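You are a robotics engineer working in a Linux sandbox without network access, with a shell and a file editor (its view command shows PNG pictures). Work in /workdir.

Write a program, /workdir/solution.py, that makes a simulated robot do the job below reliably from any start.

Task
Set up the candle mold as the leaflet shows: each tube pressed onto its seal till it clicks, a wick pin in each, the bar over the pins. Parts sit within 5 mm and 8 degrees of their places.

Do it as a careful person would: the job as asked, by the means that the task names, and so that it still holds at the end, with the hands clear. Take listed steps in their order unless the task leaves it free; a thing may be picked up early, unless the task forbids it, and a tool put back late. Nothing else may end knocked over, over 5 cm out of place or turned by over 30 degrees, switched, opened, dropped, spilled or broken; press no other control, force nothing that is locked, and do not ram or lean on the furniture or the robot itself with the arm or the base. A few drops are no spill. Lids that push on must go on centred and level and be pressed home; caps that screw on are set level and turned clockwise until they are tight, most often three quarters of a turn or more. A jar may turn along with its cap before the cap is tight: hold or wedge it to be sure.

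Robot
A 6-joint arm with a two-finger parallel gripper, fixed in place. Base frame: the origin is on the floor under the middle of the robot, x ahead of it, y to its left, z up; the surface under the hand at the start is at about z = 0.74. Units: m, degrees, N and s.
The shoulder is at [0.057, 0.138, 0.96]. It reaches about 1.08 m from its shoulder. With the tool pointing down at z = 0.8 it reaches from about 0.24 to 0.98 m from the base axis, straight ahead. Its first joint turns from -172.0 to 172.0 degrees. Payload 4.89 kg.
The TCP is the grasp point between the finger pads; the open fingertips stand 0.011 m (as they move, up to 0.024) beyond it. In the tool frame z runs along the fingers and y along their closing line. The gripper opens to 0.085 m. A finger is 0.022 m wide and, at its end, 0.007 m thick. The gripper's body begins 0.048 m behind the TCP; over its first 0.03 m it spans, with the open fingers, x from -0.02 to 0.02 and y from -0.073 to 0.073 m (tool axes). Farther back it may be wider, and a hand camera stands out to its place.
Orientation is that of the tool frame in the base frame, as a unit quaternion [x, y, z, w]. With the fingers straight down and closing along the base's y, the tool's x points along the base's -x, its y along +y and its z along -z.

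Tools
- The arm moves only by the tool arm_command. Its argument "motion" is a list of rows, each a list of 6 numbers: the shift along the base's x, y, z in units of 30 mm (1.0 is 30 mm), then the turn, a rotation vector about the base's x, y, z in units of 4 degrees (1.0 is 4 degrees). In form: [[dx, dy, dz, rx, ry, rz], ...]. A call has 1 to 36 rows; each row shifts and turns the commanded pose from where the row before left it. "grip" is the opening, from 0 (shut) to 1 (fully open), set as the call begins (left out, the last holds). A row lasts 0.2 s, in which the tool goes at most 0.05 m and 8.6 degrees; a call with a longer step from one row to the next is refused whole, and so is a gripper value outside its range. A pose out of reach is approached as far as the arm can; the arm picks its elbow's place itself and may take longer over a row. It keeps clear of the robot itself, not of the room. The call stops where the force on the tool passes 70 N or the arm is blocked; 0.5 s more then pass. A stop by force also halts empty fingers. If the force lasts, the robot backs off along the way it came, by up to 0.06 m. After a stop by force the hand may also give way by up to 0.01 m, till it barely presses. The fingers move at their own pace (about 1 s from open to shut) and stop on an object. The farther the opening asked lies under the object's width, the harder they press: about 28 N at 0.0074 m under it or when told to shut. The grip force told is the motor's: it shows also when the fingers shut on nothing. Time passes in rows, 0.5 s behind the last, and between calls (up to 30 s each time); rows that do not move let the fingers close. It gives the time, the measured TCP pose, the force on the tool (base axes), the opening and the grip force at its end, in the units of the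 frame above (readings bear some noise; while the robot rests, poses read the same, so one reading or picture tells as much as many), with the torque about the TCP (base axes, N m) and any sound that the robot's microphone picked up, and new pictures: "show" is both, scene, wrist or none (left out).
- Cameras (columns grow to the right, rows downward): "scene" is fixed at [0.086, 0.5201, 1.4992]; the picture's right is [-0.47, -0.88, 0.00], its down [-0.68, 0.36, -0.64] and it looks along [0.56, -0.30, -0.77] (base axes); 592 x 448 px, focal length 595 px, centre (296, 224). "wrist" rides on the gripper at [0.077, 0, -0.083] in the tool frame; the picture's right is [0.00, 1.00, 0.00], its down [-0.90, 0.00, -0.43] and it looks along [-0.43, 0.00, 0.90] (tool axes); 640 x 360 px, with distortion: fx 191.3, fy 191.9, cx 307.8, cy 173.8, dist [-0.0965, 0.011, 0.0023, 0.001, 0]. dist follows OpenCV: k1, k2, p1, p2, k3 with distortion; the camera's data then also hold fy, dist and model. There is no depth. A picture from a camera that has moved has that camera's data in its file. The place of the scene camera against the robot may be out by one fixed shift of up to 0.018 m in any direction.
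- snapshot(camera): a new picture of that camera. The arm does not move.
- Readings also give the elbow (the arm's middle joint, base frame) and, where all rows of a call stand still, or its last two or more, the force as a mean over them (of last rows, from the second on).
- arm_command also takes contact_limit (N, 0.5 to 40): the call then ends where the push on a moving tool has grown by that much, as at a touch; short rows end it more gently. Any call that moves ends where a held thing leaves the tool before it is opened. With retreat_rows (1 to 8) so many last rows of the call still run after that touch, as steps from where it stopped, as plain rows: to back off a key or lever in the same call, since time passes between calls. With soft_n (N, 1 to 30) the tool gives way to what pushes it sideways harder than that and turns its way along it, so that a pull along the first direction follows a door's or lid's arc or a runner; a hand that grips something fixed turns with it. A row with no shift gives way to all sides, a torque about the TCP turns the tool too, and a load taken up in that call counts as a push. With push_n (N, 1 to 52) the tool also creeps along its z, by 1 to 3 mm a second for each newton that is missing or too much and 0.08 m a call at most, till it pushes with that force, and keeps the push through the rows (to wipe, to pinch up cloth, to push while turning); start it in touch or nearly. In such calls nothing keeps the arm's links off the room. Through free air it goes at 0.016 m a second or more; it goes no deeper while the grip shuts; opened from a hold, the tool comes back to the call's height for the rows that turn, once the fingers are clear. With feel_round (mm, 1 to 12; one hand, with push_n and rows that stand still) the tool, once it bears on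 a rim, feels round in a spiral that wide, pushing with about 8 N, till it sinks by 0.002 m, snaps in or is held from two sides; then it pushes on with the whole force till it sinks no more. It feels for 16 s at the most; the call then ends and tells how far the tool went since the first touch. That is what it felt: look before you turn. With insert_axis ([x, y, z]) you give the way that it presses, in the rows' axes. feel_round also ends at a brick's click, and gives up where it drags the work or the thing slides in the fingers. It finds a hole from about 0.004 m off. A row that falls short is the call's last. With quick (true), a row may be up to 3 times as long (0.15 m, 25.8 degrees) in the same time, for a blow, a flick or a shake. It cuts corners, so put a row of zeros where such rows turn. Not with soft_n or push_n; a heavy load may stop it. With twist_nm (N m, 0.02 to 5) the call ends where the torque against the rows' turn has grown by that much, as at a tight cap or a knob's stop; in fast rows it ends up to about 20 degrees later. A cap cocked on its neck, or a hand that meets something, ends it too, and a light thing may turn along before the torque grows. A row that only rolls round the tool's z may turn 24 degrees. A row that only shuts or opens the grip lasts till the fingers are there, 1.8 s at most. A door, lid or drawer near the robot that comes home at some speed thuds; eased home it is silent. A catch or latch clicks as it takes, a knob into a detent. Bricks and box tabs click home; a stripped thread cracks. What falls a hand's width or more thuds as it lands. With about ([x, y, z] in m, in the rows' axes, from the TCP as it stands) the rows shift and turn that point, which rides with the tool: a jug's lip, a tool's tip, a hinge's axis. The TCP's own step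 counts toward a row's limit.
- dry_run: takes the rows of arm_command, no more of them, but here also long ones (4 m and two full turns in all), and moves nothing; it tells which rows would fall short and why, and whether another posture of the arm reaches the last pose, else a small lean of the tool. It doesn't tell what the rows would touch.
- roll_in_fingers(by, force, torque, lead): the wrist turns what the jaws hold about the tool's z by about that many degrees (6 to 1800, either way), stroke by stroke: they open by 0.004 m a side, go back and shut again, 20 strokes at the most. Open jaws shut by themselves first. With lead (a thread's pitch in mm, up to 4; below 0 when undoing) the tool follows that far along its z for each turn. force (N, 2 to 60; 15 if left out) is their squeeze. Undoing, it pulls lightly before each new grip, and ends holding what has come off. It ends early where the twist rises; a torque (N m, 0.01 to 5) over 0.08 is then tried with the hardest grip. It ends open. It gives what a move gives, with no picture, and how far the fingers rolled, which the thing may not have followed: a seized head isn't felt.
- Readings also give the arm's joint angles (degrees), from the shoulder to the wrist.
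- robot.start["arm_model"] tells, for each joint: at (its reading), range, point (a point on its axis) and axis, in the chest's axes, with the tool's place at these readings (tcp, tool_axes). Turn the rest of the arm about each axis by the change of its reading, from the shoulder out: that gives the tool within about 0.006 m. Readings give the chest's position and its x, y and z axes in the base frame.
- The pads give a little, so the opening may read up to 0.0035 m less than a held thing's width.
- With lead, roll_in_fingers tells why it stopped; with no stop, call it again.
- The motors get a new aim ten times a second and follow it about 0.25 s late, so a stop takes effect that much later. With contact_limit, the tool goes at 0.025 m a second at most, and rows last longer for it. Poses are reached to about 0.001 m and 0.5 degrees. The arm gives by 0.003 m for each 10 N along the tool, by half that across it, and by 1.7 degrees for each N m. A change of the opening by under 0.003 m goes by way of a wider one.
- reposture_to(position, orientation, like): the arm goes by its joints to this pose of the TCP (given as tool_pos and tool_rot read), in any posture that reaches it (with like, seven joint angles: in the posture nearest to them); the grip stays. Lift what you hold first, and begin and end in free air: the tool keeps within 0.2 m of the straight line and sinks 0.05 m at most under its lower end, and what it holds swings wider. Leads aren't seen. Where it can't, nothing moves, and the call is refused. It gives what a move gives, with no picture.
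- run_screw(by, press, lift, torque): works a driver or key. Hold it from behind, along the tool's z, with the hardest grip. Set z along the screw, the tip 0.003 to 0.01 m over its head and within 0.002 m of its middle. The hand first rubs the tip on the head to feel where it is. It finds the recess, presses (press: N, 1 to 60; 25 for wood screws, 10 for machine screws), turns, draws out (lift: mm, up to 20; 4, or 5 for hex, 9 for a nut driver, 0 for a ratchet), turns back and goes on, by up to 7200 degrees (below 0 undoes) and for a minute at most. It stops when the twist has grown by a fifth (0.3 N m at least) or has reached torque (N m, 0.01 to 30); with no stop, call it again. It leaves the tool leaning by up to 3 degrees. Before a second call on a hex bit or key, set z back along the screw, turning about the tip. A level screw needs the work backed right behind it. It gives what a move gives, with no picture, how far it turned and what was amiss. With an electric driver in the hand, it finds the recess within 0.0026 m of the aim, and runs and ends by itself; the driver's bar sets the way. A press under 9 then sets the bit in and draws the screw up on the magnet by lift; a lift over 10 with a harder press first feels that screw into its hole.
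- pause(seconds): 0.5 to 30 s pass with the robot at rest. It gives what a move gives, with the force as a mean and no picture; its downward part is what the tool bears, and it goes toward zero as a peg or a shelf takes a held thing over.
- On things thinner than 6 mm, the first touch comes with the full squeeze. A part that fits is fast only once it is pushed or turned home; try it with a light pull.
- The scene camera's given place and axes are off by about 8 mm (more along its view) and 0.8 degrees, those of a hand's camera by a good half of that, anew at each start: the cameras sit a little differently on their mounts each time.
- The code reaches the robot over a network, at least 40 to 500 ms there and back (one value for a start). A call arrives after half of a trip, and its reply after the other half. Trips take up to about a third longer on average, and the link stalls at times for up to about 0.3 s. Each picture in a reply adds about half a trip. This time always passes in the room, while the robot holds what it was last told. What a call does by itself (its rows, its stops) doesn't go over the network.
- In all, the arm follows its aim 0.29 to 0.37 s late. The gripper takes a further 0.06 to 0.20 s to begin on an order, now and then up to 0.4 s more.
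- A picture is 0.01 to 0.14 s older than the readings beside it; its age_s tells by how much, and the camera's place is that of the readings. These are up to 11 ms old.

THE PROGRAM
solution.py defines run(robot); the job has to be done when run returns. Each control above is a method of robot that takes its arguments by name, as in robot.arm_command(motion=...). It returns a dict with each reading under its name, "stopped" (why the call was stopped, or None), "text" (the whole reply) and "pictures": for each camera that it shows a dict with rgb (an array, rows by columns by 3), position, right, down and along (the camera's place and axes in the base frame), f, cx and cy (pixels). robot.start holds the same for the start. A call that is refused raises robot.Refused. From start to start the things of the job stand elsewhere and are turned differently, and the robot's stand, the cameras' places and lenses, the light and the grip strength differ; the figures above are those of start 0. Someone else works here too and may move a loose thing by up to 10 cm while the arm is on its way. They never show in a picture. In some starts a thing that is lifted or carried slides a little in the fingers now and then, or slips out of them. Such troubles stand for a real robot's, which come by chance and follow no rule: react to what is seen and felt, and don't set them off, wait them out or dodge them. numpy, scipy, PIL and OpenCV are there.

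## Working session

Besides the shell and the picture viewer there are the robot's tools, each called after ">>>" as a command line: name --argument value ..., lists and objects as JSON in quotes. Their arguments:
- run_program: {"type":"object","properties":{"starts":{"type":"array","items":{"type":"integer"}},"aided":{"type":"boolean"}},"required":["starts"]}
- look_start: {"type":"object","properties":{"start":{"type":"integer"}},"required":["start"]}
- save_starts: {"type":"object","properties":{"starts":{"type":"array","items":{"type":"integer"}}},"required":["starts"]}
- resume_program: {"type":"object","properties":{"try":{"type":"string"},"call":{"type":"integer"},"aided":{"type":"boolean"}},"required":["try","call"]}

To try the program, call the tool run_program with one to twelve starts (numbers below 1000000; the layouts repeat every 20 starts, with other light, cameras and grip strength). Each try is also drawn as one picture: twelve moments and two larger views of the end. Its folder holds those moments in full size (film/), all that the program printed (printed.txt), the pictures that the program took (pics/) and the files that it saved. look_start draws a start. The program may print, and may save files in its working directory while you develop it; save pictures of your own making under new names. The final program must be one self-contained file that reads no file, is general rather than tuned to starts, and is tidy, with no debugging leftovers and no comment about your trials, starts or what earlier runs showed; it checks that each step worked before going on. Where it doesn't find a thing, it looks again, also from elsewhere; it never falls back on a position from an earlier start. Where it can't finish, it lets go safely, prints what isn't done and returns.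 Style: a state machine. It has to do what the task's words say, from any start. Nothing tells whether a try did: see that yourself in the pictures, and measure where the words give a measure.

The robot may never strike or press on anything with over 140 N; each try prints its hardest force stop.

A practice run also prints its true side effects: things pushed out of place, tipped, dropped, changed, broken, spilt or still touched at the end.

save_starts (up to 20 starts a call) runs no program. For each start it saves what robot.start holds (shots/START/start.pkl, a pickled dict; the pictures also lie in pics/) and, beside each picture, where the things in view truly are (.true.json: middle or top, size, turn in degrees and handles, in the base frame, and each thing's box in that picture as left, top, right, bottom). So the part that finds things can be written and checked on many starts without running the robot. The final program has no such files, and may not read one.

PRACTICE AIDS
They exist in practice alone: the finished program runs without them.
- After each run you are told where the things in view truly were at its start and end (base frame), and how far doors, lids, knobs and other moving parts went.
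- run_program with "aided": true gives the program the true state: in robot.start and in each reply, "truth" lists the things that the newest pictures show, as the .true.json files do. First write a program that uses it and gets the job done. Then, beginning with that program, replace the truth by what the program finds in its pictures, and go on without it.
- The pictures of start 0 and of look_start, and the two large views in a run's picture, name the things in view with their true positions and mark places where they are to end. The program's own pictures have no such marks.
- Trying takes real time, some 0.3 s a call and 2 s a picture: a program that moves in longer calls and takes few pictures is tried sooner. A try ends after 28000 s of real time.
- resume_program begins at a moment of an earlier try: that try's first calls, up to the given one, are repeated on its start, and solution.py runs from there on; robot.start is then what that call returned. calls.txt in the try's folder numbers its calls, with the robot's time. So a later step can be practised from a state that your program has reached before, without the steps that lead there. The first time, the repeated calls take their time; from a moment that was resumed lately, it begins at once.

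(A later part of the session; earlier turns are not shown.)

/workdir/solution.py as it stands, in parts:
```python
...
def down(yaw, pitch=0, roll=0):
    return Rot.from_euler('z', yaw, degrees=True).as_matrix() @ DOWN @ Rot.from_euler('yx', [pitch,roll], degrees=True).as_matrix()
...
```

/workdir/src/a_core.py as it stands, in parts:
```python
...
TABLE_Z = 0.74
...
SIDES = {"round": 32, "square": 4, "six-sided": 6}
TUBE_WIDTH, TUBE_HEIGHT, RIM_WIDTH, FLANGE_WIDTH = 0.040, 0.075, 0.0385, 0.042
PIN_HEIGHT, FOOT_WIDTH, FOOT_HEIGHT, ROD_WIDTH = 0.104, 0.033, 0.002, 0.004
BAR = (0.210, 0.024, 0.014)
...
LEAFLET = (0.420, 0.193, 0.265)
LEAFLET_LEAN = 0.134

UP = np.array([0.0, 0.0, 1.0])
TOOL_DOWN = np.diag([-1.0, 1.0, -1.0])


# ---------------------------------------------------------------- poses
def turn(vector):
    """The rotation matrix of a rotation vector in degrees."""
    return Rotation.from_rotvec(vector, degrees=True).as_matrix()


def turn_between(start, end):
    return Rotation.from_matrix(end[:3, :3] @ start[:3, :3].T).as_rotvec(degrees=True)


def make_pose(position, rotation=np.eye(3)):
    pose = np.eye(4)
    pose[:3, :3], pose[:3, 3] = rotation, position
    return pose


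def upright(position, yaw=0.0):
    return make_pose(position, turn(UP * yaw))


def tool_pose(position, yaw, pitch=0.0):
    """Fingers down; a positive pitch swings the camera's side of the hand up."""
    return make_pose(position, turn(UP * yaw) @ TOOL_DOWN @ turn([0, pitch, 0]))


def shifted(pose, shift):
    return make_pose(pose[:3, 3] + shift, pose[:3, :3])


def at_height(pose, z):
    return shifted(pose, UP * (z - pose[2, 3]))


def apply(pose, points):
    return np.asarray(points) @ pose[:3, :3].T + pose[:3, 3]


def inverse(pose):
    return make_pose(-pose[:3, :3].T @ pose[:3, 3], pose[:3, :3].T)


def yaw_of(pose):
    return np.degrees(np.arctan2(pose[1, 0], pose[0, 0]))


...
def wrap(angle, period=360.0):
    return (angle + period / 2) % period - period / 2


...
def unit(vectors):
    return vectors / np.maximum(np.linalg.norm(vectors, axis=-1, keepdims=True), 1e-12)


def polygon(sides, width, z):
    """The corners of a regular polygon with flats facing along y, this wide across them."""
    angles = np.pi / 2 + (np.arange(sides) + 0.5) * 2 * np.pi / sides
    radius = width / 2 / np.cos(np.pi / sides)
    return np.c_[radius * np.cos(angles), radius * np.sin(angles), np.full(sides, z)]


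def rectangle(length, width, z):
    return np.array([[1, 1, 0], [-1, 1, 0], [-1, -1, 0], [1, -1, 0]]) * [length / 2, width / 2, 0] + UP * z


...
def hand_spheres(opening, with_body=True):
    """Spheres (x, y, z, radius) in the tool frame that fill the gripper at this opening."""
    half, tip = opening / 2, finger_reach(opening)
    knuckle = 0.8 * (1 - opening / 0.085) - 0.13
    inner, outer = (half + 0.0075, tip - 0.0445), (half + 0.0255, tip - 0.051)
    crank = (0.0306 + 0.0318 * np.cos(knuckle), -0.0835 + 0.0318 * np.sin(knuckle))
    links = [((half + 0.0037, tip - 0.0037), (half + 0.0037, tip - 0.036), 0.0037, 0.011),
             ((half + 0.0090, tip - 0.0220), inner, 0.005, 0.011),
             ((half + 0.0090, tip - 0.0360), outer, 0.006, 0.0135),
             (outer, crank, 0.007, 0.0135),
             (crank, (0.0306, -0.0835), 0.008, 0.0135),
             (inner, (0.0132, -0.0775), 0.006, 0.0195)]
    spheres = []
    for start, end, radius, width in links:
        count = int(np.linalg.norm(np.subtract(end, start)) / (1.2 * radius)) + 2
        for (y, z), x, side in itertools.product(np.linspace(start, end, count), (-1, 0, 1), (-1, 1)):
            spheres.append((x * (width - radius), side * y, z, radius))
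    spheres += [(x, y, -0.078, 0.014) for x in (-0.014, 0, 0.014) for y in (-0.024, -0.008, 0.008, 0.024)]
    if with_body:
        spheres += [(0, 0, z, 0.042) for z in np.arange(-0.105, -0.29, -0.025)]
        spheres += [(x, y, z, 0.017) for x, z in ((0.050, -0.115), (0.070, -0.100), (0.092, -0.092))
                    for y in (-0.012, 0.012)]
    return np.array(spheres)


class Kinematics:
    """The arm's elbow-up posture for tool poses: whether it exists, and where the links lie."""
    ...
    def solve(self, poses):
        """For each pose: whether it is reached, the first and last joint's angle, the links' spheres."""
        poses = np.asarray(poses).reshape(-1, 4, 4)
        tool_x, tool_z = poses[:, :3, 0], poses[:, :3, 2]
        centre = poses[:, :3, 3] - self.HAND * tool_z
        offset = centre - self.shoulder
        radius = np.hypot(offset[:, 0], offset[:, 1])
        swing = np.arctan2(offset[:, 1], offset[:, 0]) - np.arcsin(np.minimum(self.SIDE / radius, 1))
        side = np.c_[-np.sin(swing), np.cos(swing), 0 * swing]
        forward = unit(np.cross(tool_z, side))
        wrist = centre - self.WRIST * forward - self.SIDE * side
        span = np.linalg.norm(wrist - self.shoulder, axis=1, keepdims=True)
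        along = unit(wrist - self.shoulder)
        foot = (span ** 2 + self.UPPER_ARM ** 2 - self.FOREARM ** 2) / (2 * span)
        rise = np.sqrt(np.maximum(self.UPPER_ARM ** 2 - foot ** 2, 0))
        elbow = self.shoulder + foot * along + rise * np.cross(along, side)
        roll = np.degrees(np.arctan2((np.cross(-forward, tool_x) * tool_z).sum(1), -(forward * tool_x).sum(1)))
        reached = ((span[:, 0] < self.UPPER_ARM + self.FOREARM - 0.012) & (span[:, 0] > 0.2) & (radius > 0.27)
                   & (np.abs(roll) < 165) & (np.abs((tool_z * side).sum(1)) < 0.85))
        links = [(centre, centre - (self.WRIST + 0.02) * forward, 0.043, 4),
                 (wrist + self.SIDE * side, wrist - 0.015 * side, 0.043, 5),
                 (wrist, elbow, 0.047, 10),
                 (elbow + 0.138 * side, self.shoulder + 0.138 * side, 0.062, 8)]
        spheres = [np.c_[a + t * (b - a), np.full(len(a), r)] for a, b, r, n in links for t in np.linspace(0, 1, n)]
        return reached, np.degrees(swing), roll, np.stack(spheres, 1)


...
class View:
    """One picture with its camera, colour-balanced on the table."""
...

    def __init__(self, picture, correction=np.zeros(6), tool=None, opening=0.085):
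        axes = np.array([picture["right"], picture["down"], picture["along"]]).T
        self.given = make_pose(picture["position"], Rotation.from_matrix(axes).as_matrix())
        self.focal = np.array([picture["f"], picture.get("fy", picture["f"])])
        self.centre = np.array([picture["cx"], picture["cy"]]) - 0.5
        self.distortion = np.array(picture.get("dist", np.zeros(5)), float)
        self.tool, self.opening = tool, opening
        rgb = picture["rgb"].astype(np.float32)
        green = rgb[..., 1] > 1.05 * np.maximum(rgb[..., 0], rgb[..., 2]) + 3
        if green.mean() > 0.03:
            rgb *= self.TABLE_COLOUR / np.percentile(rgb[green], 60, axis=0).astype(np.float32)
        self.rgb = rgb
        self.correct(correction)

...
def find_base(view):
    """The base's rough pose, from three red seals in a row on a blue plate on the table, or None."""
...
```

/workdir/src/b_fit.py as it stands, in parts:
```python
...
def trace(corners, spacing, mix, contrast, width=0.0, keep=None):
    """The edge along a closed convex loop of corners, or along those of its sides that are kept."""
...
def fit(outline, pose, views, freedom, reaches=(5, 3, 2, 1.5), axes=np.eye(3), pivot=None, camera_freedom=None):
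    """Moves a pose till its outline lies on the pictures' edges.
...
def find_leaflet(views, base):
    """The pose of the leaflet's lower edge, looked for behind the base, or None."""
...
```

View /workdir/v/a.png

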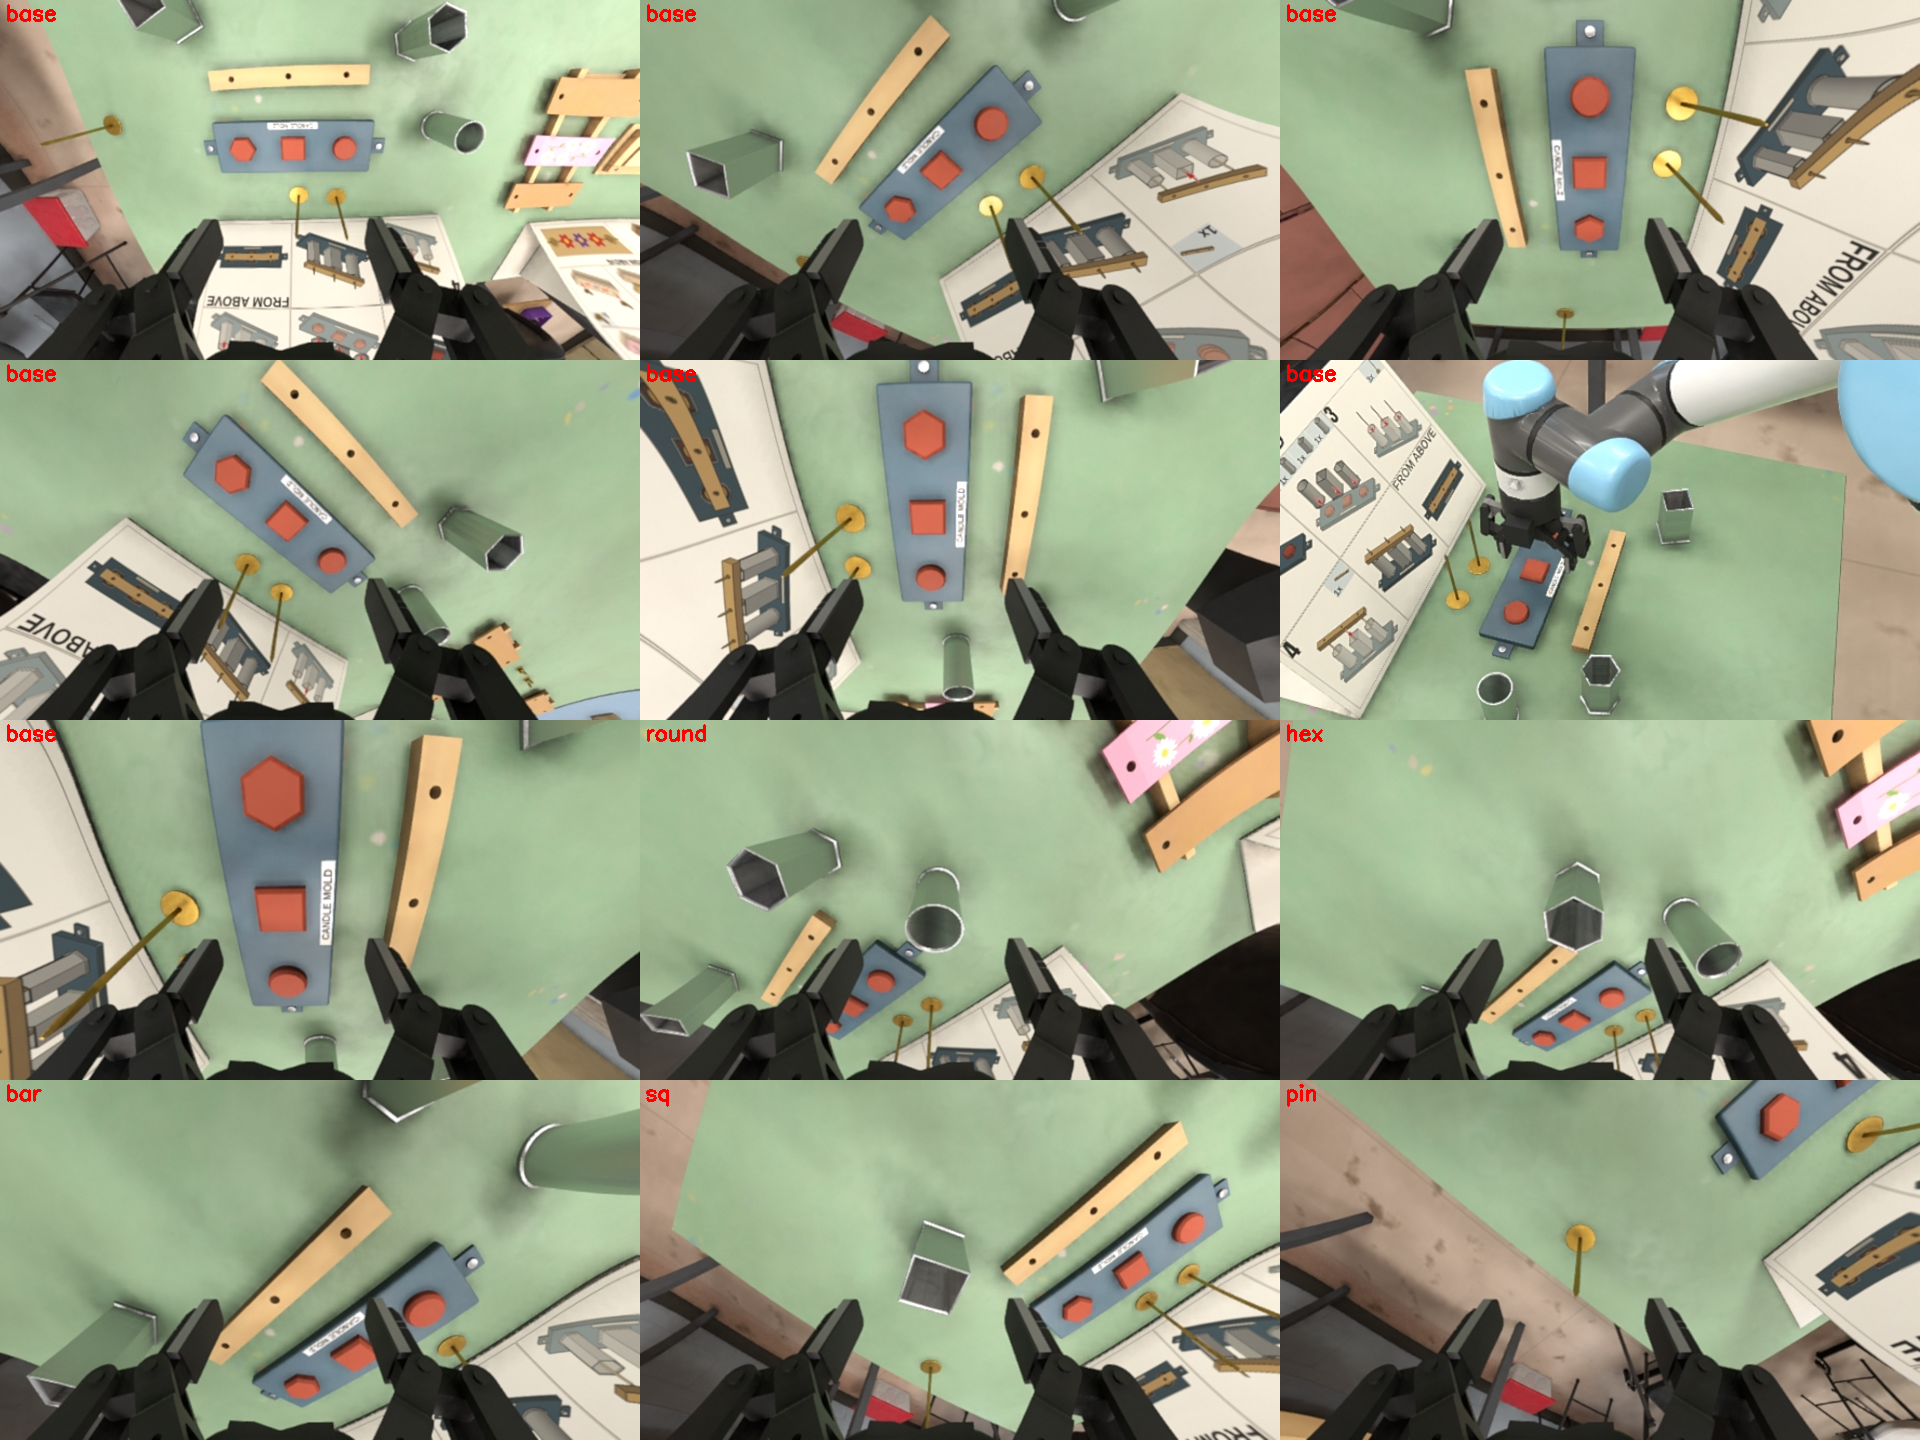

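```bash
cd /workdir; cat > dev/mont.py <<'E'
import pickle,cv2,numpy as np
ims=[]
for s in range(20):
    st=pickle.load(open(f'shots/{s}/start.pkl','rb'))
    im=cv2.resize(st['pictures']['scene']['rgb'][:,:,::-1],(400,303),interpolation=cv2.INTER_AREA).copy()
    cv2.putText(im,str(s),(5,25),0,.9,(0,0,255),2); ims.append(im)
cv2.imwrite('v/a.png',np.vstack([np.hstack(ims[k:k+5]) for k in range(0,20,5)]))
E
python dev/mont.py; cat dev/t_base.py
```

```text
import sys,pickle,json; sys.path.insert(0,'src')
from a_core import *
np.set_printoptions(suppress=True,linewidth=200,precision=3)
import PIL.Image
im=np.full((900,1400,3),255,np.uint8)
def px(p): return (int(700+p[0]*1400),int(450-p[1]*1400))
for i in range(20):
    s=pickle.load(open(f'shots/{i}/start.pkl','rb'))
    v=View(s['pictures']['scene']); b=find_base(v)
    T=make_pose(s['tool_pos'],Rotation.from_quat(s['tool_rot']).as_matrix())
    w=find_base(View(s['pictures']['wrist'],tool=T))
    K=Kinematics(s); r=K.solve(T)
    print(i,b[:2,3],round(yaw_of(b)),None if w is None else (w[:2,3],round(yaw_of(w))),'robot',apply(inverse(b),[0.06,0,0])[:2],'tool',apply(inverse(b),s['tool_pos'])[:2],r[1],r[2],s['joint angles'][0::6],r[3][0,18,:3],s['elbow'])
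    for t in json.load(open(f'shots/{i}/pics/000_scene.true.json'))['things']:
        p=apply(inverse(b),t['centre']); n=t['name']
        if 'pin' in n and 'wick' in n: cv2.circle(im,px(p),8,(0,180,255),-1)
        elif 'tube' in n: cv2.circle(im,px(p),25,(80,80,80),1)
        elif 'bar' in n:
            a=np.radians(t['yaw']-yaw_of(b));d=np.array([np.cos(a),np.sin(a),0])*.105
            cv2.line(im,px(p-d),px(p+d),(0,0,255),2); cv2.putText(im,str(i),px(p),0,.6,(255,0,0),2)
        elif 'leaflet' in n: print('    leaflet',p,wrap(t['yaw']-yaw_of(b)))
        else: cv2.circle(im,px(p),4,(255,0,255),-1)
cv2.rectangle(im,px([-.117,-.04]),px([.117,.04]),(255,0,0),2)
for x in np.arange(-.5,.51,.1): cv2.line(im,px([x,-.4]),px([x,.4]),(200,200,200),1);cv2.line(im,px([-.5,x]),px([.5,x]),(200,200,200),1)
cv2.imwrite('v/a.png',im)
```

View /workdir/v/a.png

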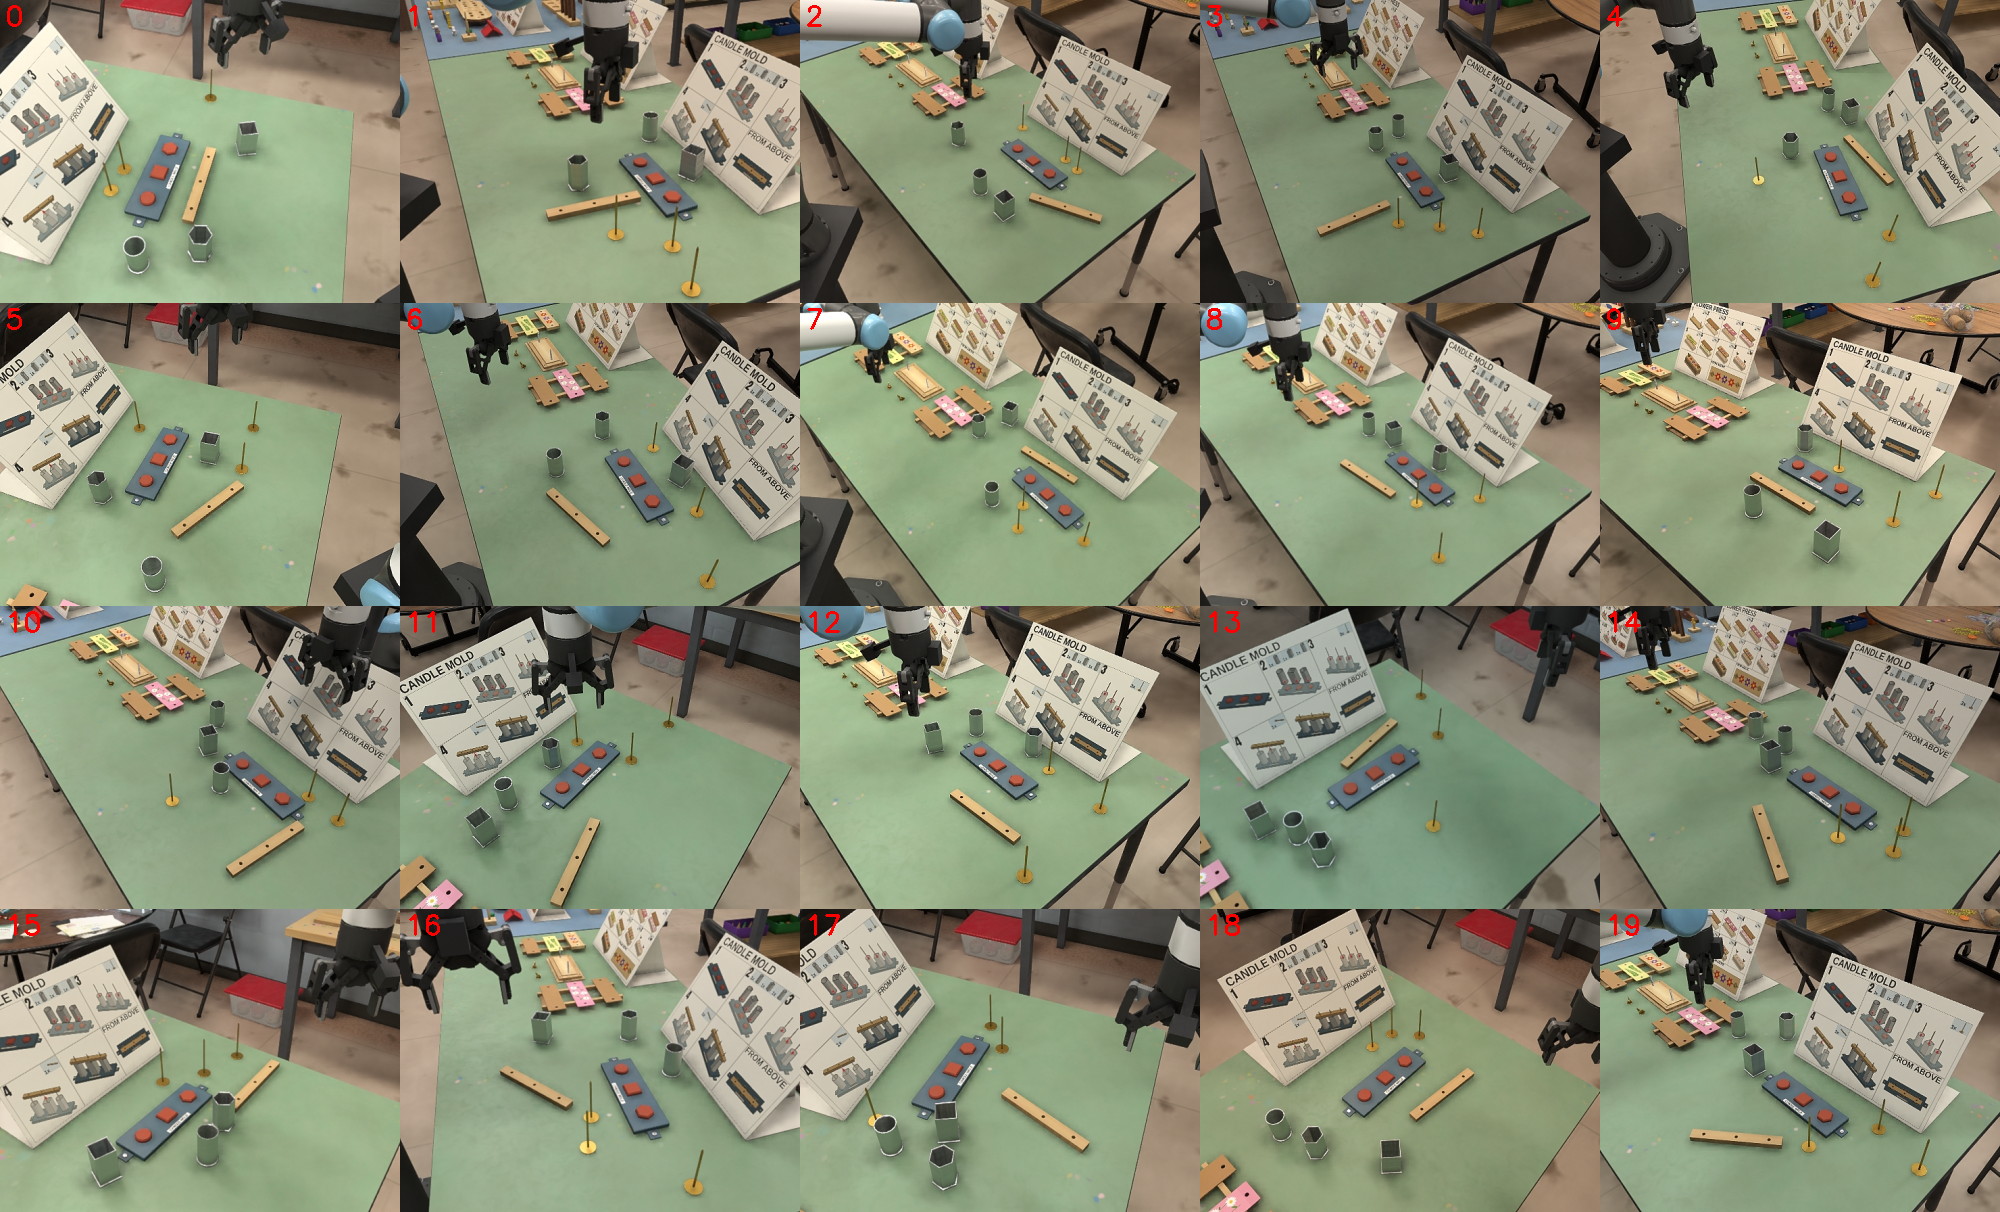

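```bash
cd /workdir; python - <<'E'
import re
s=open('src/a_core.py').read()
s=s.replace("0.040, 0.075, 0.0385, 0.042","0.040, 0.075, 0.039, 0.0415")
s=s.replace("LEAFLET_LEAN = 0.134","LEAFLET_LEAN = 0.145")
s=s.replace("""        spheres += [(x, y, z, 0.017) for x, z in ((0.050, -0.115), (0.070, -0.100), (0.092, -0.092))
                    for y in (-0.012, 0.012)]
""","""        boxes = ((0.050, -0.120), (0.072, -0.100), (0.090, -0.095), (0.086, -0.114), (-0.042, -0.100), (-0.042, -0.120))
        spheres += [(x, y, z, 0.018) for x, z in boxes for y in (-0.009, 0.009)]
""")
s=s.replace("links = [(centre, centre - (self.WRIST + 0.02) * forward, 0.043, 4),","links = [(centre + 0.015 * forward, centre - (self.WRIST + 0.02) * forward, 0.045, 5),")
s=s.replace("TOOL_DOWN = np.diag([-1.0, 1.0, -1.0])","TOOL_DOWN = np.diag([-1.0, 1.0, -1.0])\nFULL_OPENING = 0.085\nCAMERA_IN_TOOL = np.array([0.077, 0.0, -0.083])")
s=s.replace("(1 - opening / 0.085)","(1 - opening / FULL_OPENING)").replace("opening=0.085","opening=FULL_OPENING")
open('src/a_core.py','w').write(s)
E
cat > src/d_space.py <<'E'


# ---------------------------------------------------------------- room for the hand

class Prism:
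    """An obstacle: a convex loop of corners, counter-clockwise in its frame, drawn up to a height."""

    def __init__(self, pose, corners, height):
        self.to_local = inverse(pose)
        self.low, self.high = corners[0, 2], corners[0, 2] + height
        sides = np.roll(corners, -1, 0) - corners
        self.normals = unit(sides[:, 1::-1] * [1, -1])
        self.offsets = (self.normals * corners[:, :2]).sum(1)
        self.corners = apply(pose, np.vstack([corners, corners + UP * height]))

    def distance(self, points):
        local = apply(self.to_local, points)
        across = (local[:, :2] @ self.normals.T - self.offsets).max(1)
        along = np.maximum(self.low - local[:, 2], local[:, 2] - self.high)
        return np.hypot(np.maximum(across, 0), np.maximum(along, 0)) + np.minimum(np.maximum(across, along), 0)


def slab(top):
    """Everything below a height."""
    return Prism(np.eye(4), rectangle(6, 6, 0), top)


def leaflet_prism(pose):
    length, depth, height = LEAFLET
    on_its_side = make_pose([-length / 2, 0, 0], np.roll(np.eye(3), 1, 0))
    profile = np.array([[-0.006, 0, 0], [depth, 0, 0], [depth, height, 0], [LEAFLET_LEAN - 0.012, height, 0]])
    return Prism(pose @ on_its_side, profile, length)


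def part_prisms(kind, pose):
    if kind == "bar":
        return [Prism(pose, rectangle(*BAR[:2], 0), BAR[2])]
    if kind == "pin":
        return [Prism(pose, polygon(8, FOOT_WIDTH, 0), FOOT_HEIGHT), Prism(pose, polygon(6, ROD_WIDTH, 0), PIN_HEIGHT)]
    return [Prism(pose, polygon(min(SIDES[kind], 12), FLANGE_WIDTH, 0), TUBE_HEIGHT)]


def part_spheres(kind):
    """Spheres in a part's frame that fill it."""
    if kind == "bar":
        return np.array([(x, y, 0.007, 0.008) for x in np.linspace(-0.099, 0.099, 23) for y in (-0.005, 0.005)])
    if kind == "pin":
        centres = np.vstack([polygon(10, 0.022, 0.004), np.outer(np.linspace(0.004, PIN_HEIGHT, 14), UP)])
        return np.c_[centres, np.full(len(centres), 0.005)]
    rings = [trace(polygon(min(SIDES[kind], 8), 0.028, z), 0.012, None, 0).points for z in np.linspace(0.008, 0.067, 5)]
    centres = np.vstack([*rings, UP * 0.008])
    return np.c_[centres, np.full(len(centres), 0.009)]


def glide(start, end, spin=None, stride=0.03, swivel=6.0):
    """The poses of a straight move that eases in and out. spin: its whole turn about the vertical."""
    spin = wrap(yaw_of(end) - yaw_of(start)) if spin is None else spin
    shift, lean = end[:3, 3] - start[:3, 3], turn_between(start, upright(np.zeros(3), -spin) @ end)
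    length = max(np.linalg.norm(shift) / stride, (abs(spin) + np.linalg.norm(lean)) / swivel)
    count = int(length) + 3 if length > 0.3 else 1
    speeds = np.minimum(np.minimum(np.arange(count) + 1, count - np.arange(count)), 3)
    return [make_pose(start[:3, 3] + t * shift, turn(UP * spin * t) @ turn(lean * t) @ start[:3, :3])
            for t in np.cumsum(speeds) / speeds.sum()]


class Space:
    """Tells how much room the arm and the hand, with what it carries, have among obstacles."""
    AMPLE = 0.03

    def __init__(self, kinematics, obstacles, opening, load=np.zeros((0, 4))):
        self.kinematics, self.obstacles = kinematics, obstacles
        self.spheres = np.vstack([hand_spheres(opening), load])

    def room(self, poses):
        """The least gap at each tool pose, up to AMPLE; -1 where the pose is out of reach."""
        poses = np.asarray(poses).reshape(-1, 4, 4)
        reached, _, _, links = self.kinematics.solve(poses)
        centres = self.spheres[:, :3] @ poses[:, :3, :3].transpose(0, 2, 1) + poses[:, None, :3, 3]
        centres = np.concatenate([centres, links[..., :3]], 1)
        radii = np.broadcast_to(np.r_[self.spheres[:, 3], links[0, :, 3]], centres.shape[:2])
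        gaps = np.full(radii.shape, self.AMPLE)
        lows, highs = (centres + sign * (radii[..., None] + self.AMPLE) for sign in (-1, 1))
        for obstacle in self.obstacles:
            near = ((lows < obstacle.corners.max(0)) & (highs > obstacle.corners.min(0))).all(-1)
            gaps[near] = np.minimum(gaps[near], obstacle.distance(centres[near]) - radii[near])
        return np.where(reached, gaps.min(1), -1)

    def spin(self, start, end):
        """The turn about the vertical between two poses that keeps the last joint within its range."""
        _, swing, roll, _ = self.kinematics.solve([start, end])
        by_joints = np.diff(swing - roll)[0]
        return by_joints + wrap(yaw_of(end) - yaw_of(start) - by_joints)

    def route(self, start, end, hubs=(), margin=0.015):
        """The poses of a short way with room to spare: up, across, perhaps by way of a hub, and down. Or None."""
        margin = min(margin, self.room([start, end]).min() - 0.002)
        low, high = sorted([start[2, 3], end[2, 3]])
        ways = [[start, end]]
        for z in np.arange(high, 1.2, 0.02):
            first, last = at_height(start, z), at_height(end, z)
            ways.append([start, first, last, end])
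            for hub in hubs:
                over = np.r_[hub[:2], z]
                ways.append([start, first, make_pose(over, start[:3, :3]), make_pose(over, end[:3, :3]), last, end])
        for way in sorted(ways, key=lambda way: np.linalg.norm(np.diff(way, axis=0)[:, :3, 3], axis=1).sum()):
            if self.room(way).min() < max(margin, -0.5):
                continue
            legs = [(a, b, self.spin(a, b)) for a, b in zip(way, way[1:]) if not np.allclose(a, b)]
            if all(self.room(glide(*leg, stride=0.012, swivel=5)).min() >= margin for leg in legs):
                return [pose for leg in legs for pose in glide(*leg)]
        return None
E
cat > src/e_arm.py <<'E'


# ---------------------------------------------------------------- the robot

class Arm:
    """Sends the tool through lists of poses and keeps the newest readings."""
    ROWS = 36

    def __init__(self, robot):
        self.robot, self.reply = robot, robot.start
        self.aim = self.pose
        self.correction = np.zeros(6)
        self.sounds = []

    @property
    def pose(self):
        return make_pose(self.reply["tool_pos"], Rotation.from_quat(self.reply["tool_rot"]).as_matrix())

    @property
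    def opening(self):
        return float(np.clip(self.reply["grip_width"], 0, FULL_OPENING))

    def follow(self, poses, **options):
        """Goes through the poses, one a row, and tells whether it got to the last unhindered."""
        for first in range(0, len(poses), self.ROWS):
            chunk = poses[first:first + self.ROWS]
            rows = [np.r_[(b[:3, 3] - a[:3, 3]) / 0.03, turn_between(a, b) / 4].tolist()
                    for a, b in zip([self.aim, *chunk], chunk)]
            self.reply = self.robot.arm_command(motion=rows, **options)
            self.sounds.append(str(self.reply.get("heard") or ""))
            self.aim = self.pose if self.reply["stopped"] else chunk[-1]
            if self.reply["stopped"]:
                return False
        return True

    def shift(self, shift, stride=0.012, **options):
        return self.follow(glide(self.aim, shifted(self.aim, shift), stride=stride), **options)

    def settle(self, goal, tolerance=0.0004):
        """Takes out what the tool is off a pose nearby."""
        for _ in range(5):
            shift, lean = goal[:3, 3] - self.pose[:3, 3], turn_between(self.pose, goal)
            if np.linalg.norm(shift) < tolerance and np.linalg.norm(lean) < 0.4:
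                break
            step = make_pose(self.aim[:3, 3] + shift, turn(lean) @ self.aim[:3, :3])
            if not self.follow(glide(self.aim, step, stride=0.012, swivel=4) + [step]):
                return False
        self.aim = self.pose
        return True

    def grip(self, opening):
        self.follow([self.aim], grip=opening / FULL_OPENING)

    def look(self):
        """A new picture of the hand camera, with the arm at rest."""
        self.follow([self.aim], show="wrist")
        return View(self.reply["pictures"]["wrist"], self.correction, self.pose, self.opening)
E
cat > dev/survey_job.py <<'E'

import pickle, time
np.set_printoptions(suppress=True, linewidth=200, precision=4)
class Job:
    def __init__(self, robot):
        self.robot=robot; self.arm=Arm(robot); self.kin=Kinematics(robot.start); self.obstacles=[slab(TABLE_Z+LEAFLET[2])]; self.log=[]; self.hubs=[]
    def space(self): return Space(self.kin,self.obstacles,FULL_OPENING)
    def look_at(self, point, height, yaw, pitch=0, tag=''):
        rotation = tool_pose(np.zeros(3), yaw, pitch)[:3, :3]
        sight = rotation @ [-0.2, 0, 1]
        best = point + sight * height / sight[2] - rotation @ CAMERA_IN_TOOL
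        steps = np.arange(-0.2, 0.21, 0.04)
        offers = sorted(itertools.product(steps, steps, (0, 0.03, 0.06, 0.12), (0, -25, 25)), key=lambda o: np.linalg.norm([o[0],o[1],2*o[2],o[3]/500]))
        space=self.space()
        for k in range(0,len(offers),50):
            poses=[tool_pose(best+o[:3],yaw+o[3],pitch) for o in offers[k:k+50]]
            for pose,room in zip(poses,space.room(poses)):
                if room>0.025:
                    way=space.route(self.arm.aim,pose,self.hubs)
                    if way is not None:
                        ok=self.arm.follow(way+[pose]); v=self.arm.look()
                        print(tag,ok,len(way),pose[:3,3],pose[:3,3]-best,round(yaw_of(pose)),(self.arm.pose-pose)[:3,3]*1000,self.arm.reply['clock'],self.arm.reply['joint angles'])
                        self.log.append((tag,{a:b for a,b in self.arm.reply.items() if a not in('scene','wrist')}))
                        return v
        print(tag,'none')
def run(robot):
    j=Job(robot); a=j.arm
    base=find_base(View(robot.start['pictures']['scene']))
    if a.pose[2,3]<1.05: a.shift(UP*(1.05-a.pose[2,3]))
    y=yaw_of(base); y0=y+90 if abs(wrap(y+90))<90 else y-90
    V=[j.look_at(apply(base,[0,-0.02,0]),0.40,y0,tag='high')]
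    b=find_base(V[0]); print('base',base[:3,3],b[:3,3]); base=b
    V+=[j.look_at(apply(base,[x,-0.03,0]),0.40,y0,tag='high') for x in (-0.2,0.2)]
    leaflet=find_leaflet(V,base); print('leaflet',apply(inverse(base),leaflet[:3,3]),wrap(yaw_of(leaflet)-yaw_of(base)))
    j.obstacles=[slab(TABLE_Z+PIN_HEIGHT),leaflet_prism(leaflet)]; j.hubs=[apply(base,[0,-0.12,0])]
    s=1 if y0>y else -1
    for k,(h,dy,p) in enumerate(((0.26,90,0),(0.24,45,20),(0.24,0,-20),(0.26,-90,0),(0.24,180,20),(0.24,135,-20))):
        V.append(j.look_at(base[:3,3],h,y+s*dy,p,tag='cal'))
    t=time.time()
    m=fit(base_outline,base,V,(.02,.02,.01,0,0,5),(14,10,6,4,2,1.5,1.5),camera_freedom=(.006,.006,.006,.5,.5,.5))
    print('cal',m.pose[:3,3],yaw_of(m.pose),m.correction,m.seen,m.found,time.time()-t)
    pickle.dump(dict(log=j.log,base=m.pose,correction=m.correction,leaflet=leaflet,start={a:b for a,b in robot.start.items() if a not in('scene','wrist')}),open('survey.pkl','wb'))
E
cat src/a_core.py src/b_fit.py src/d_space.py src/e_arm.py dev/survey_job.py > solution.py; python -c "import solution"
```

```text
(no output)
```

>>> run_program --starts '[0,10]' --aided true

```text
start 0: the program crashed; ended at 2 s after 1 calls; force stops 0; side effects: none; picture: runs/005_start0/film.png
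truly, at the start (base frame, m): wick pin middle [0.684, 0.401, 0.792], turned -78.0 degrees; wick pin middle [0.802, 0.098, 0.792], turned 58.0 degrees; wick pin middle [0.641, 0.45, 0.792], turned -137.0 degrees; wick bar middle [0.559, 0.265, 0.747], turned -44.0 degrees; round mold tube middle [0.45, 0.465, 0.777], turned -126.0 degrees; square mold tube middle [0.601, 0.114, 0.777], turned 68.0 degrees; six-sided mold tube middle [0.412, 0.346, 0.777], turned -121.0 degrees
truly, at the end (base frame, m): wick pin middle [0.684, 0.401, 0.792], turned -78.0 degrees; wick pin middle [0.802, 0.098, 0.792], turned 58.0 degrees; wick pin middle [0.641, 0.45, 0.792], turned -137.0 degrees; wick bar middle [0.559, 0.265, 0.747], turned -44.0 degrees; round mold tube middle [0.45, 0.465, 0.777], turned -126.0 degrees; square mold tube middle [0.601, 0.114, 0.777], turned 68.0 degrees; six-sided mold tube middle [0.412, 0.346, 0.777], turned -121.0 degrees
high none
Traceback (most recent call last):
  File "solution.py", line 658, in run
    b=find_base(V[0]); print('base',base[:3,3],b[:3,3]); base=b
  File "solution.py", line 257, in find_base
    count, _, stats, pixels = cv2.connectedComponentsWithStats(is_red(view.rgb).astype(np.uint8))
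                                                                      ^^^^^^^^
AttributeError: 'NoneType' object has no attribute 'rgb'

start 10: the program crashed; ended at 2 s after 1 calls; force stops 0; side effects: none; picture: runs/005_start10/film.png
truly, at the start (base frame, m): wick pin middle [0.553, 0.25, 0.792], turned 2.0 degrees; wick pin middle [0.554, 0.158, 0.792], turned 110.0 degrees; wick pin middle [0.839, -0.033, 0.792], turned -121.0 degrees; wick bar middle [0.743, 0.207, 0.747], turned -1.0 degrees; round mold tube middle [0.713, 0.002, 0.777], turned -117.0 degrees; square mold tube middle [0.653, -0.132, 0.777], turned -18.0 degrees; six-sided mold tube middle [0.557, -0.215, 0.777], turned -24.0 degrees; candle mold leaflet middle [0.378, 0.036, 0.873], turned 89.0 degrees
truly, at the end (base frame, m): wick pin middle [0.553, 0.25, 0.792], turned 2.0 degrees; wick pin middle [0.554, 0.158, 0.792], turned 110.0 degrees; wick pin middle [0.839, -0.033, 0.792], turned -121.0 degrees; wick bar middle [0.743, 0.207, 0.747], turned -1.0 degrees; round mold tube middle [0.713, 0.002, 0.777], turned -117.0 degrees; square mold tube middle [0.653, -0.132, 0.777], turned -18.0 degrees; six-sided mold tube middle [0.557, -0.215, 0.777], turned -24.0 degrees; candle mold leaflet middle [0.378, 0.036, 0.873], turned 89.0 degrees
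high none
Traceback (most recent call last):
  File "solution.py", line 658, in run
    b=find_base(V[0]); print('base',base[:3,3],b[:3,3]); base=b
  File "solution.py", line 257, in find_base
    count, _, stats, pixels = cv2.connectedComponentsWithStats(is_red(view.rgb).astype(np.uint8))
                                                                      ^^^^^^^^
AttributeError: 'NoneType' object has no attribute 'rgb'
```

```bash
cd /workdir; python - <<'E'
s=open('src/a_core.py').read()
s=s.replace("(elbow + 0.138 * side, self.shoulder + 0.138 * side, 0.062, 8)]","(elbow + 0.138 * side, (elbow + self.shoulder) / 2 + 0.138 * side, 0.062, 5)]")
open('src/a_core.py','w').write(s)
s=open('dev/survey_job.py').read()
s=s.replace("import pickle, time","import pickle, time, builtins\nLOG=open('log.txt','w')\ndef print(*a): builtins.print(*a,file=LOG,flush=True)")
open('dev/survey_job.py','w').write(s)
E
cat src/a_core.py src/b_fit.py src/d_space.py src/e_arm.py dev/survey_job.py > solution.py
```

```text
(no output)
```

>>> run_program --starts '[0,10]' --aided true

```text
start 0: the program ran to its end; ended at 58 s after 20 calls; force stops 0; side effects: none; picture: runs/006_start0/film.png
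truly, at the start (base frame, m): wick pin middle [0.684, 0.401, 0.792], turned -78.0 degrees; wick pin middle [0.802, 0.098, 0.792], turned 58.0 degrees; wick pin middle [0.641, 0.45, 0.792], turned -137.0 degrees; wick bar middle [0.559, 0.265, 0.747], turned -44.0 degrees; round mold tube middle [0.45, 0.465, 0.777], turned -126.0 degrees; square mold tube middle [0.601, 0.114, 0.777], turned 68.0 degrees; six-sided mold tube middle [0.412, 0.346, 0.777], turned -121.0 degrees
truly, at the end (base frame, m): wick pin middle [0.684, 0.401, 0.792], turned -78.0 degrees; wick pin middle [0.802, 0.098, 0.792], turned 58.0 degrees; wick pin middle [0.641, 0.45, 0.792], turned -137.0 degrees; wick bar middle [0.559, 0.265, 0.747], turned -44.0 degrees; round mold tube middle [0.45, 0.465, 0.777], turned -126.0 degrees; square mold tube middle [0.601, 0.114, 0.777], turned 68.0 degrees; six-sided mold tube middle [0.412, 0.346, 0.777], turned -121.0 degrees; candle mold leaflet middle [0.747, 0.543, 0.873], turned -44.0 degrees

start 10: the program ran to its end; ended at 56 s after 20 calls; force stops 0; side effects: none; picture: runs/006_start10/film.png
truly, at the start (base frame, m): wick pin middle [0.553, 0.25, 0.792], turned 2.0 degrees; wick pin middle [0.554, 0.158, 0.792], turned 110.0 degrees; wick pin middle [0.839, -0.033, 0.792], turned -121.0 degrees; wick bar middle [0.743, 0.207, 0.747], turned -1.0 degrees; round mold tube middle [0.713, 0.002, 0.777], turned -117.0 degrees; square mold tube middle [0.653, -0.132, 0.777], turned -18.0 degrees; six-sided mold tube middle [0.557, -0.215, 0.777], turned -24.0 degrees; candle mold leaflet middle [0.378, 0.036, 0.873], turned 89.0 degrees
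truly, at the end (base frame, m): wick pin middle [0.553, 0.25, 0.792], turned 2.0 degrees; wick pin middle [0.554, 0.158, 0.792], turned 110.0 degrees; wick pin middle [0.839, -0.033, 0.792], turned -121.0 degrees; wick bar middle [0.743, 0.207, 0.747], turned -1.0 degrees; round mold tube middle [0.713, 0.002, 0.777], turned -117.0 degrees; square mold tube middle [0.653, -0.132, 0.777], turned -18.0 degrees; six-sided mold tube middle [0.557, -0.215, 0.777], turned -24.0 degrees; candle mold leaflet middle [0.378, 0.036, 0.873], turned 89.0 degrees
```

```bash
cd /workdir; cat runs/006*/log.txt
```

```text
high True 10 [0.6041 0.3218 1.057 ] [0. 0. 0.] -135 [ 0.6061 -0.1108  0.2   ] 5.8 [18.4, 18.1, 0.0, 81.4, 99.5, 90.1, -26.9]
base [0.6203 0.3381 0.74  ] [0.6355 0.3304 0.74  ]
high True 9 [0.4703 0.4478 1.057 ] [0. 0. 0.] -135 [-1.0905 -2.3953  1.2   ] 9.9 [34.7, 14.3, 0.0, 86.2, 100.5, 90.1, -10.6]
high True 16 [0.7543 0.1661 1.057 ] [0. 0. 0.] -135 [ 0.4276 -0.8964 -0.5   ] 15.3 [2.6, 29.7, 0.0, 64.8, 94.5, 90.1, -42.7]
leaflet [-0.0621  0.1429  0.    ] 1.5307486193025284
cal True 11 [0.6531 0.3481 0.917 ] [0. 0. 0.] -135 [-0.3209  0.2699  0.3   ] 21.7 [19.3, 31.0, 0.0, 83.8, 114.8, 90.1, -26.0]
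cal True 13 [0.7162 0.3307 0.9057] [0.   0.   0.03] -180 [ 0.4287 -0.8286  0.33  ] 26.5 [14.6, 48.7, 0.0, 52.2, 81.5, 85.2, 13.4]
cal True 17 [0.6034 0.3622 0.9283] [0. 0. 0.] 135 [ 1.2052 -0.2208 -0.0411] 32.2 [28.9, 26.4, 0.0, 93.6, 125.9, 109.4, 72.5]
cal True 21 [0.6179 0.3126 0.917 ] [0. 0. 0.] 45 [ 1.2792 -0.5201 -0.6   ] 38.6 [17.2, 25.2, 0.0, 93.1, 118.4, 90.1, 152.0]
cal True 51 [0.5782 0.3872 0.9057] [0.   0.   0.03] -45 [ 1.4576 -1.3536  1.53  ] 52.0 [31.8, 27.4, 0.0, 95.1, 127.4, 109.4, -104.2]
cal True 17 [0.6357 0.2851 0.9283] [0. 0. 0.] -90 [ 1.6809 -1.5403  1.8589] 57.6 [6.5, 22.1, 0.0, 98.6, 122.9, 70.2, -83.3]
cal [0.625  0.3363 0.7387] -45.012303910440416 [ 0.0081 -0.0043  0.0081  0.1415  0.3746  0.4561] [1. 1. 1. 1. 1.] [1.     1.     1.     1.     0.9302] 1.0418345928192139
high True 5 [0.6039 0.0531 1.057 ] [0. 0. 0.] 179 [-0.5098  0.3016 -0.    ] 4.7 [-8.6, 6.3, 0.0, 96.0, 102.2, 89.9, -7.3]
base [0.5869 0.0535 0.74  ] [0.6151 0.0513 0.74  ]
high True 9 [ 0.6413 -0.1487  1.057 ] [0. 0. 0.] 179 [1.1766 1.0112 0.7   ] 8.9 [-27.1, 13.8, 0.0, 86.9, 100.6, 89.9, -25.8]
high True 16 [0.6428 0.2513 1.057 ] [0. 0. 0.] 179 [ 0.0677  1.214  -0.    ] 14.5 [11.2, 18.4, 0.0, 81.0, 99.4, 89.8, 12.5]
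leaflet [-0.0209  0.1462  0.    ] -0.7974644888232376
cal True 11 [0.6401 0.0508 0.917 ] [0. 0. 0.] 179 [-0.3716  0.7003 -0.3   ] 20.8 [-8.3, 18.2, 0.0, 103.4, 121.4, 89.9, -6.9]
cal True 13 [0.6733 0.1071 0.9057] [0.   0.   0.03] -136 [-0.717  -0.4284 -0.27  ] 25.7 [2.5, 31.9, 0.0, 82.3, 99.0, 103.0, -39.7]
cal True 17 [0.6141 0.0061 0.9283] [0. 0. 0.] -91 [ 0.0933  0.8887 -0.5411] 31.5 [-21.7, 14.6, 0.0, 106.6, 113.9, 71.3, -111.7]
cal True 17 [0.5901 0.0519 0.917 ] [0. 0. 0.] -26 [ 0.3169  1.1274 -0.3   ] 37.3 [-8.8, 12.2, 0.0, 111.3, 123.4, 90.1, -162.5]
cal True 47 [ 0.6133 -0.0293  0.9057] [0.   0.   0.03] 89 [-0.6468  1.4965 -2.67  ] 49.9 [-25.1, 16.9, 0.0, 107.5, 116.0, 71.9, 64.7]
cal True 17 [0.5838 0.084  0.9283] [0. 0. 0.] 134 [-0.0849  2.0987 -3.2411] 55.7 [1.6, 9.7, 0.0, 120.0, 143.3, 105.0, 46.0]
cal [0.6208 0.0546 0.7388] 89.93689728875516 [ 0.0049  0.0038  0.0019 -0.1121 -0.2152 -0.1295] [1. 1. 1. 1. 1.] [1.     1.     1.     1.     0.9034] 1.1218087673187256
```

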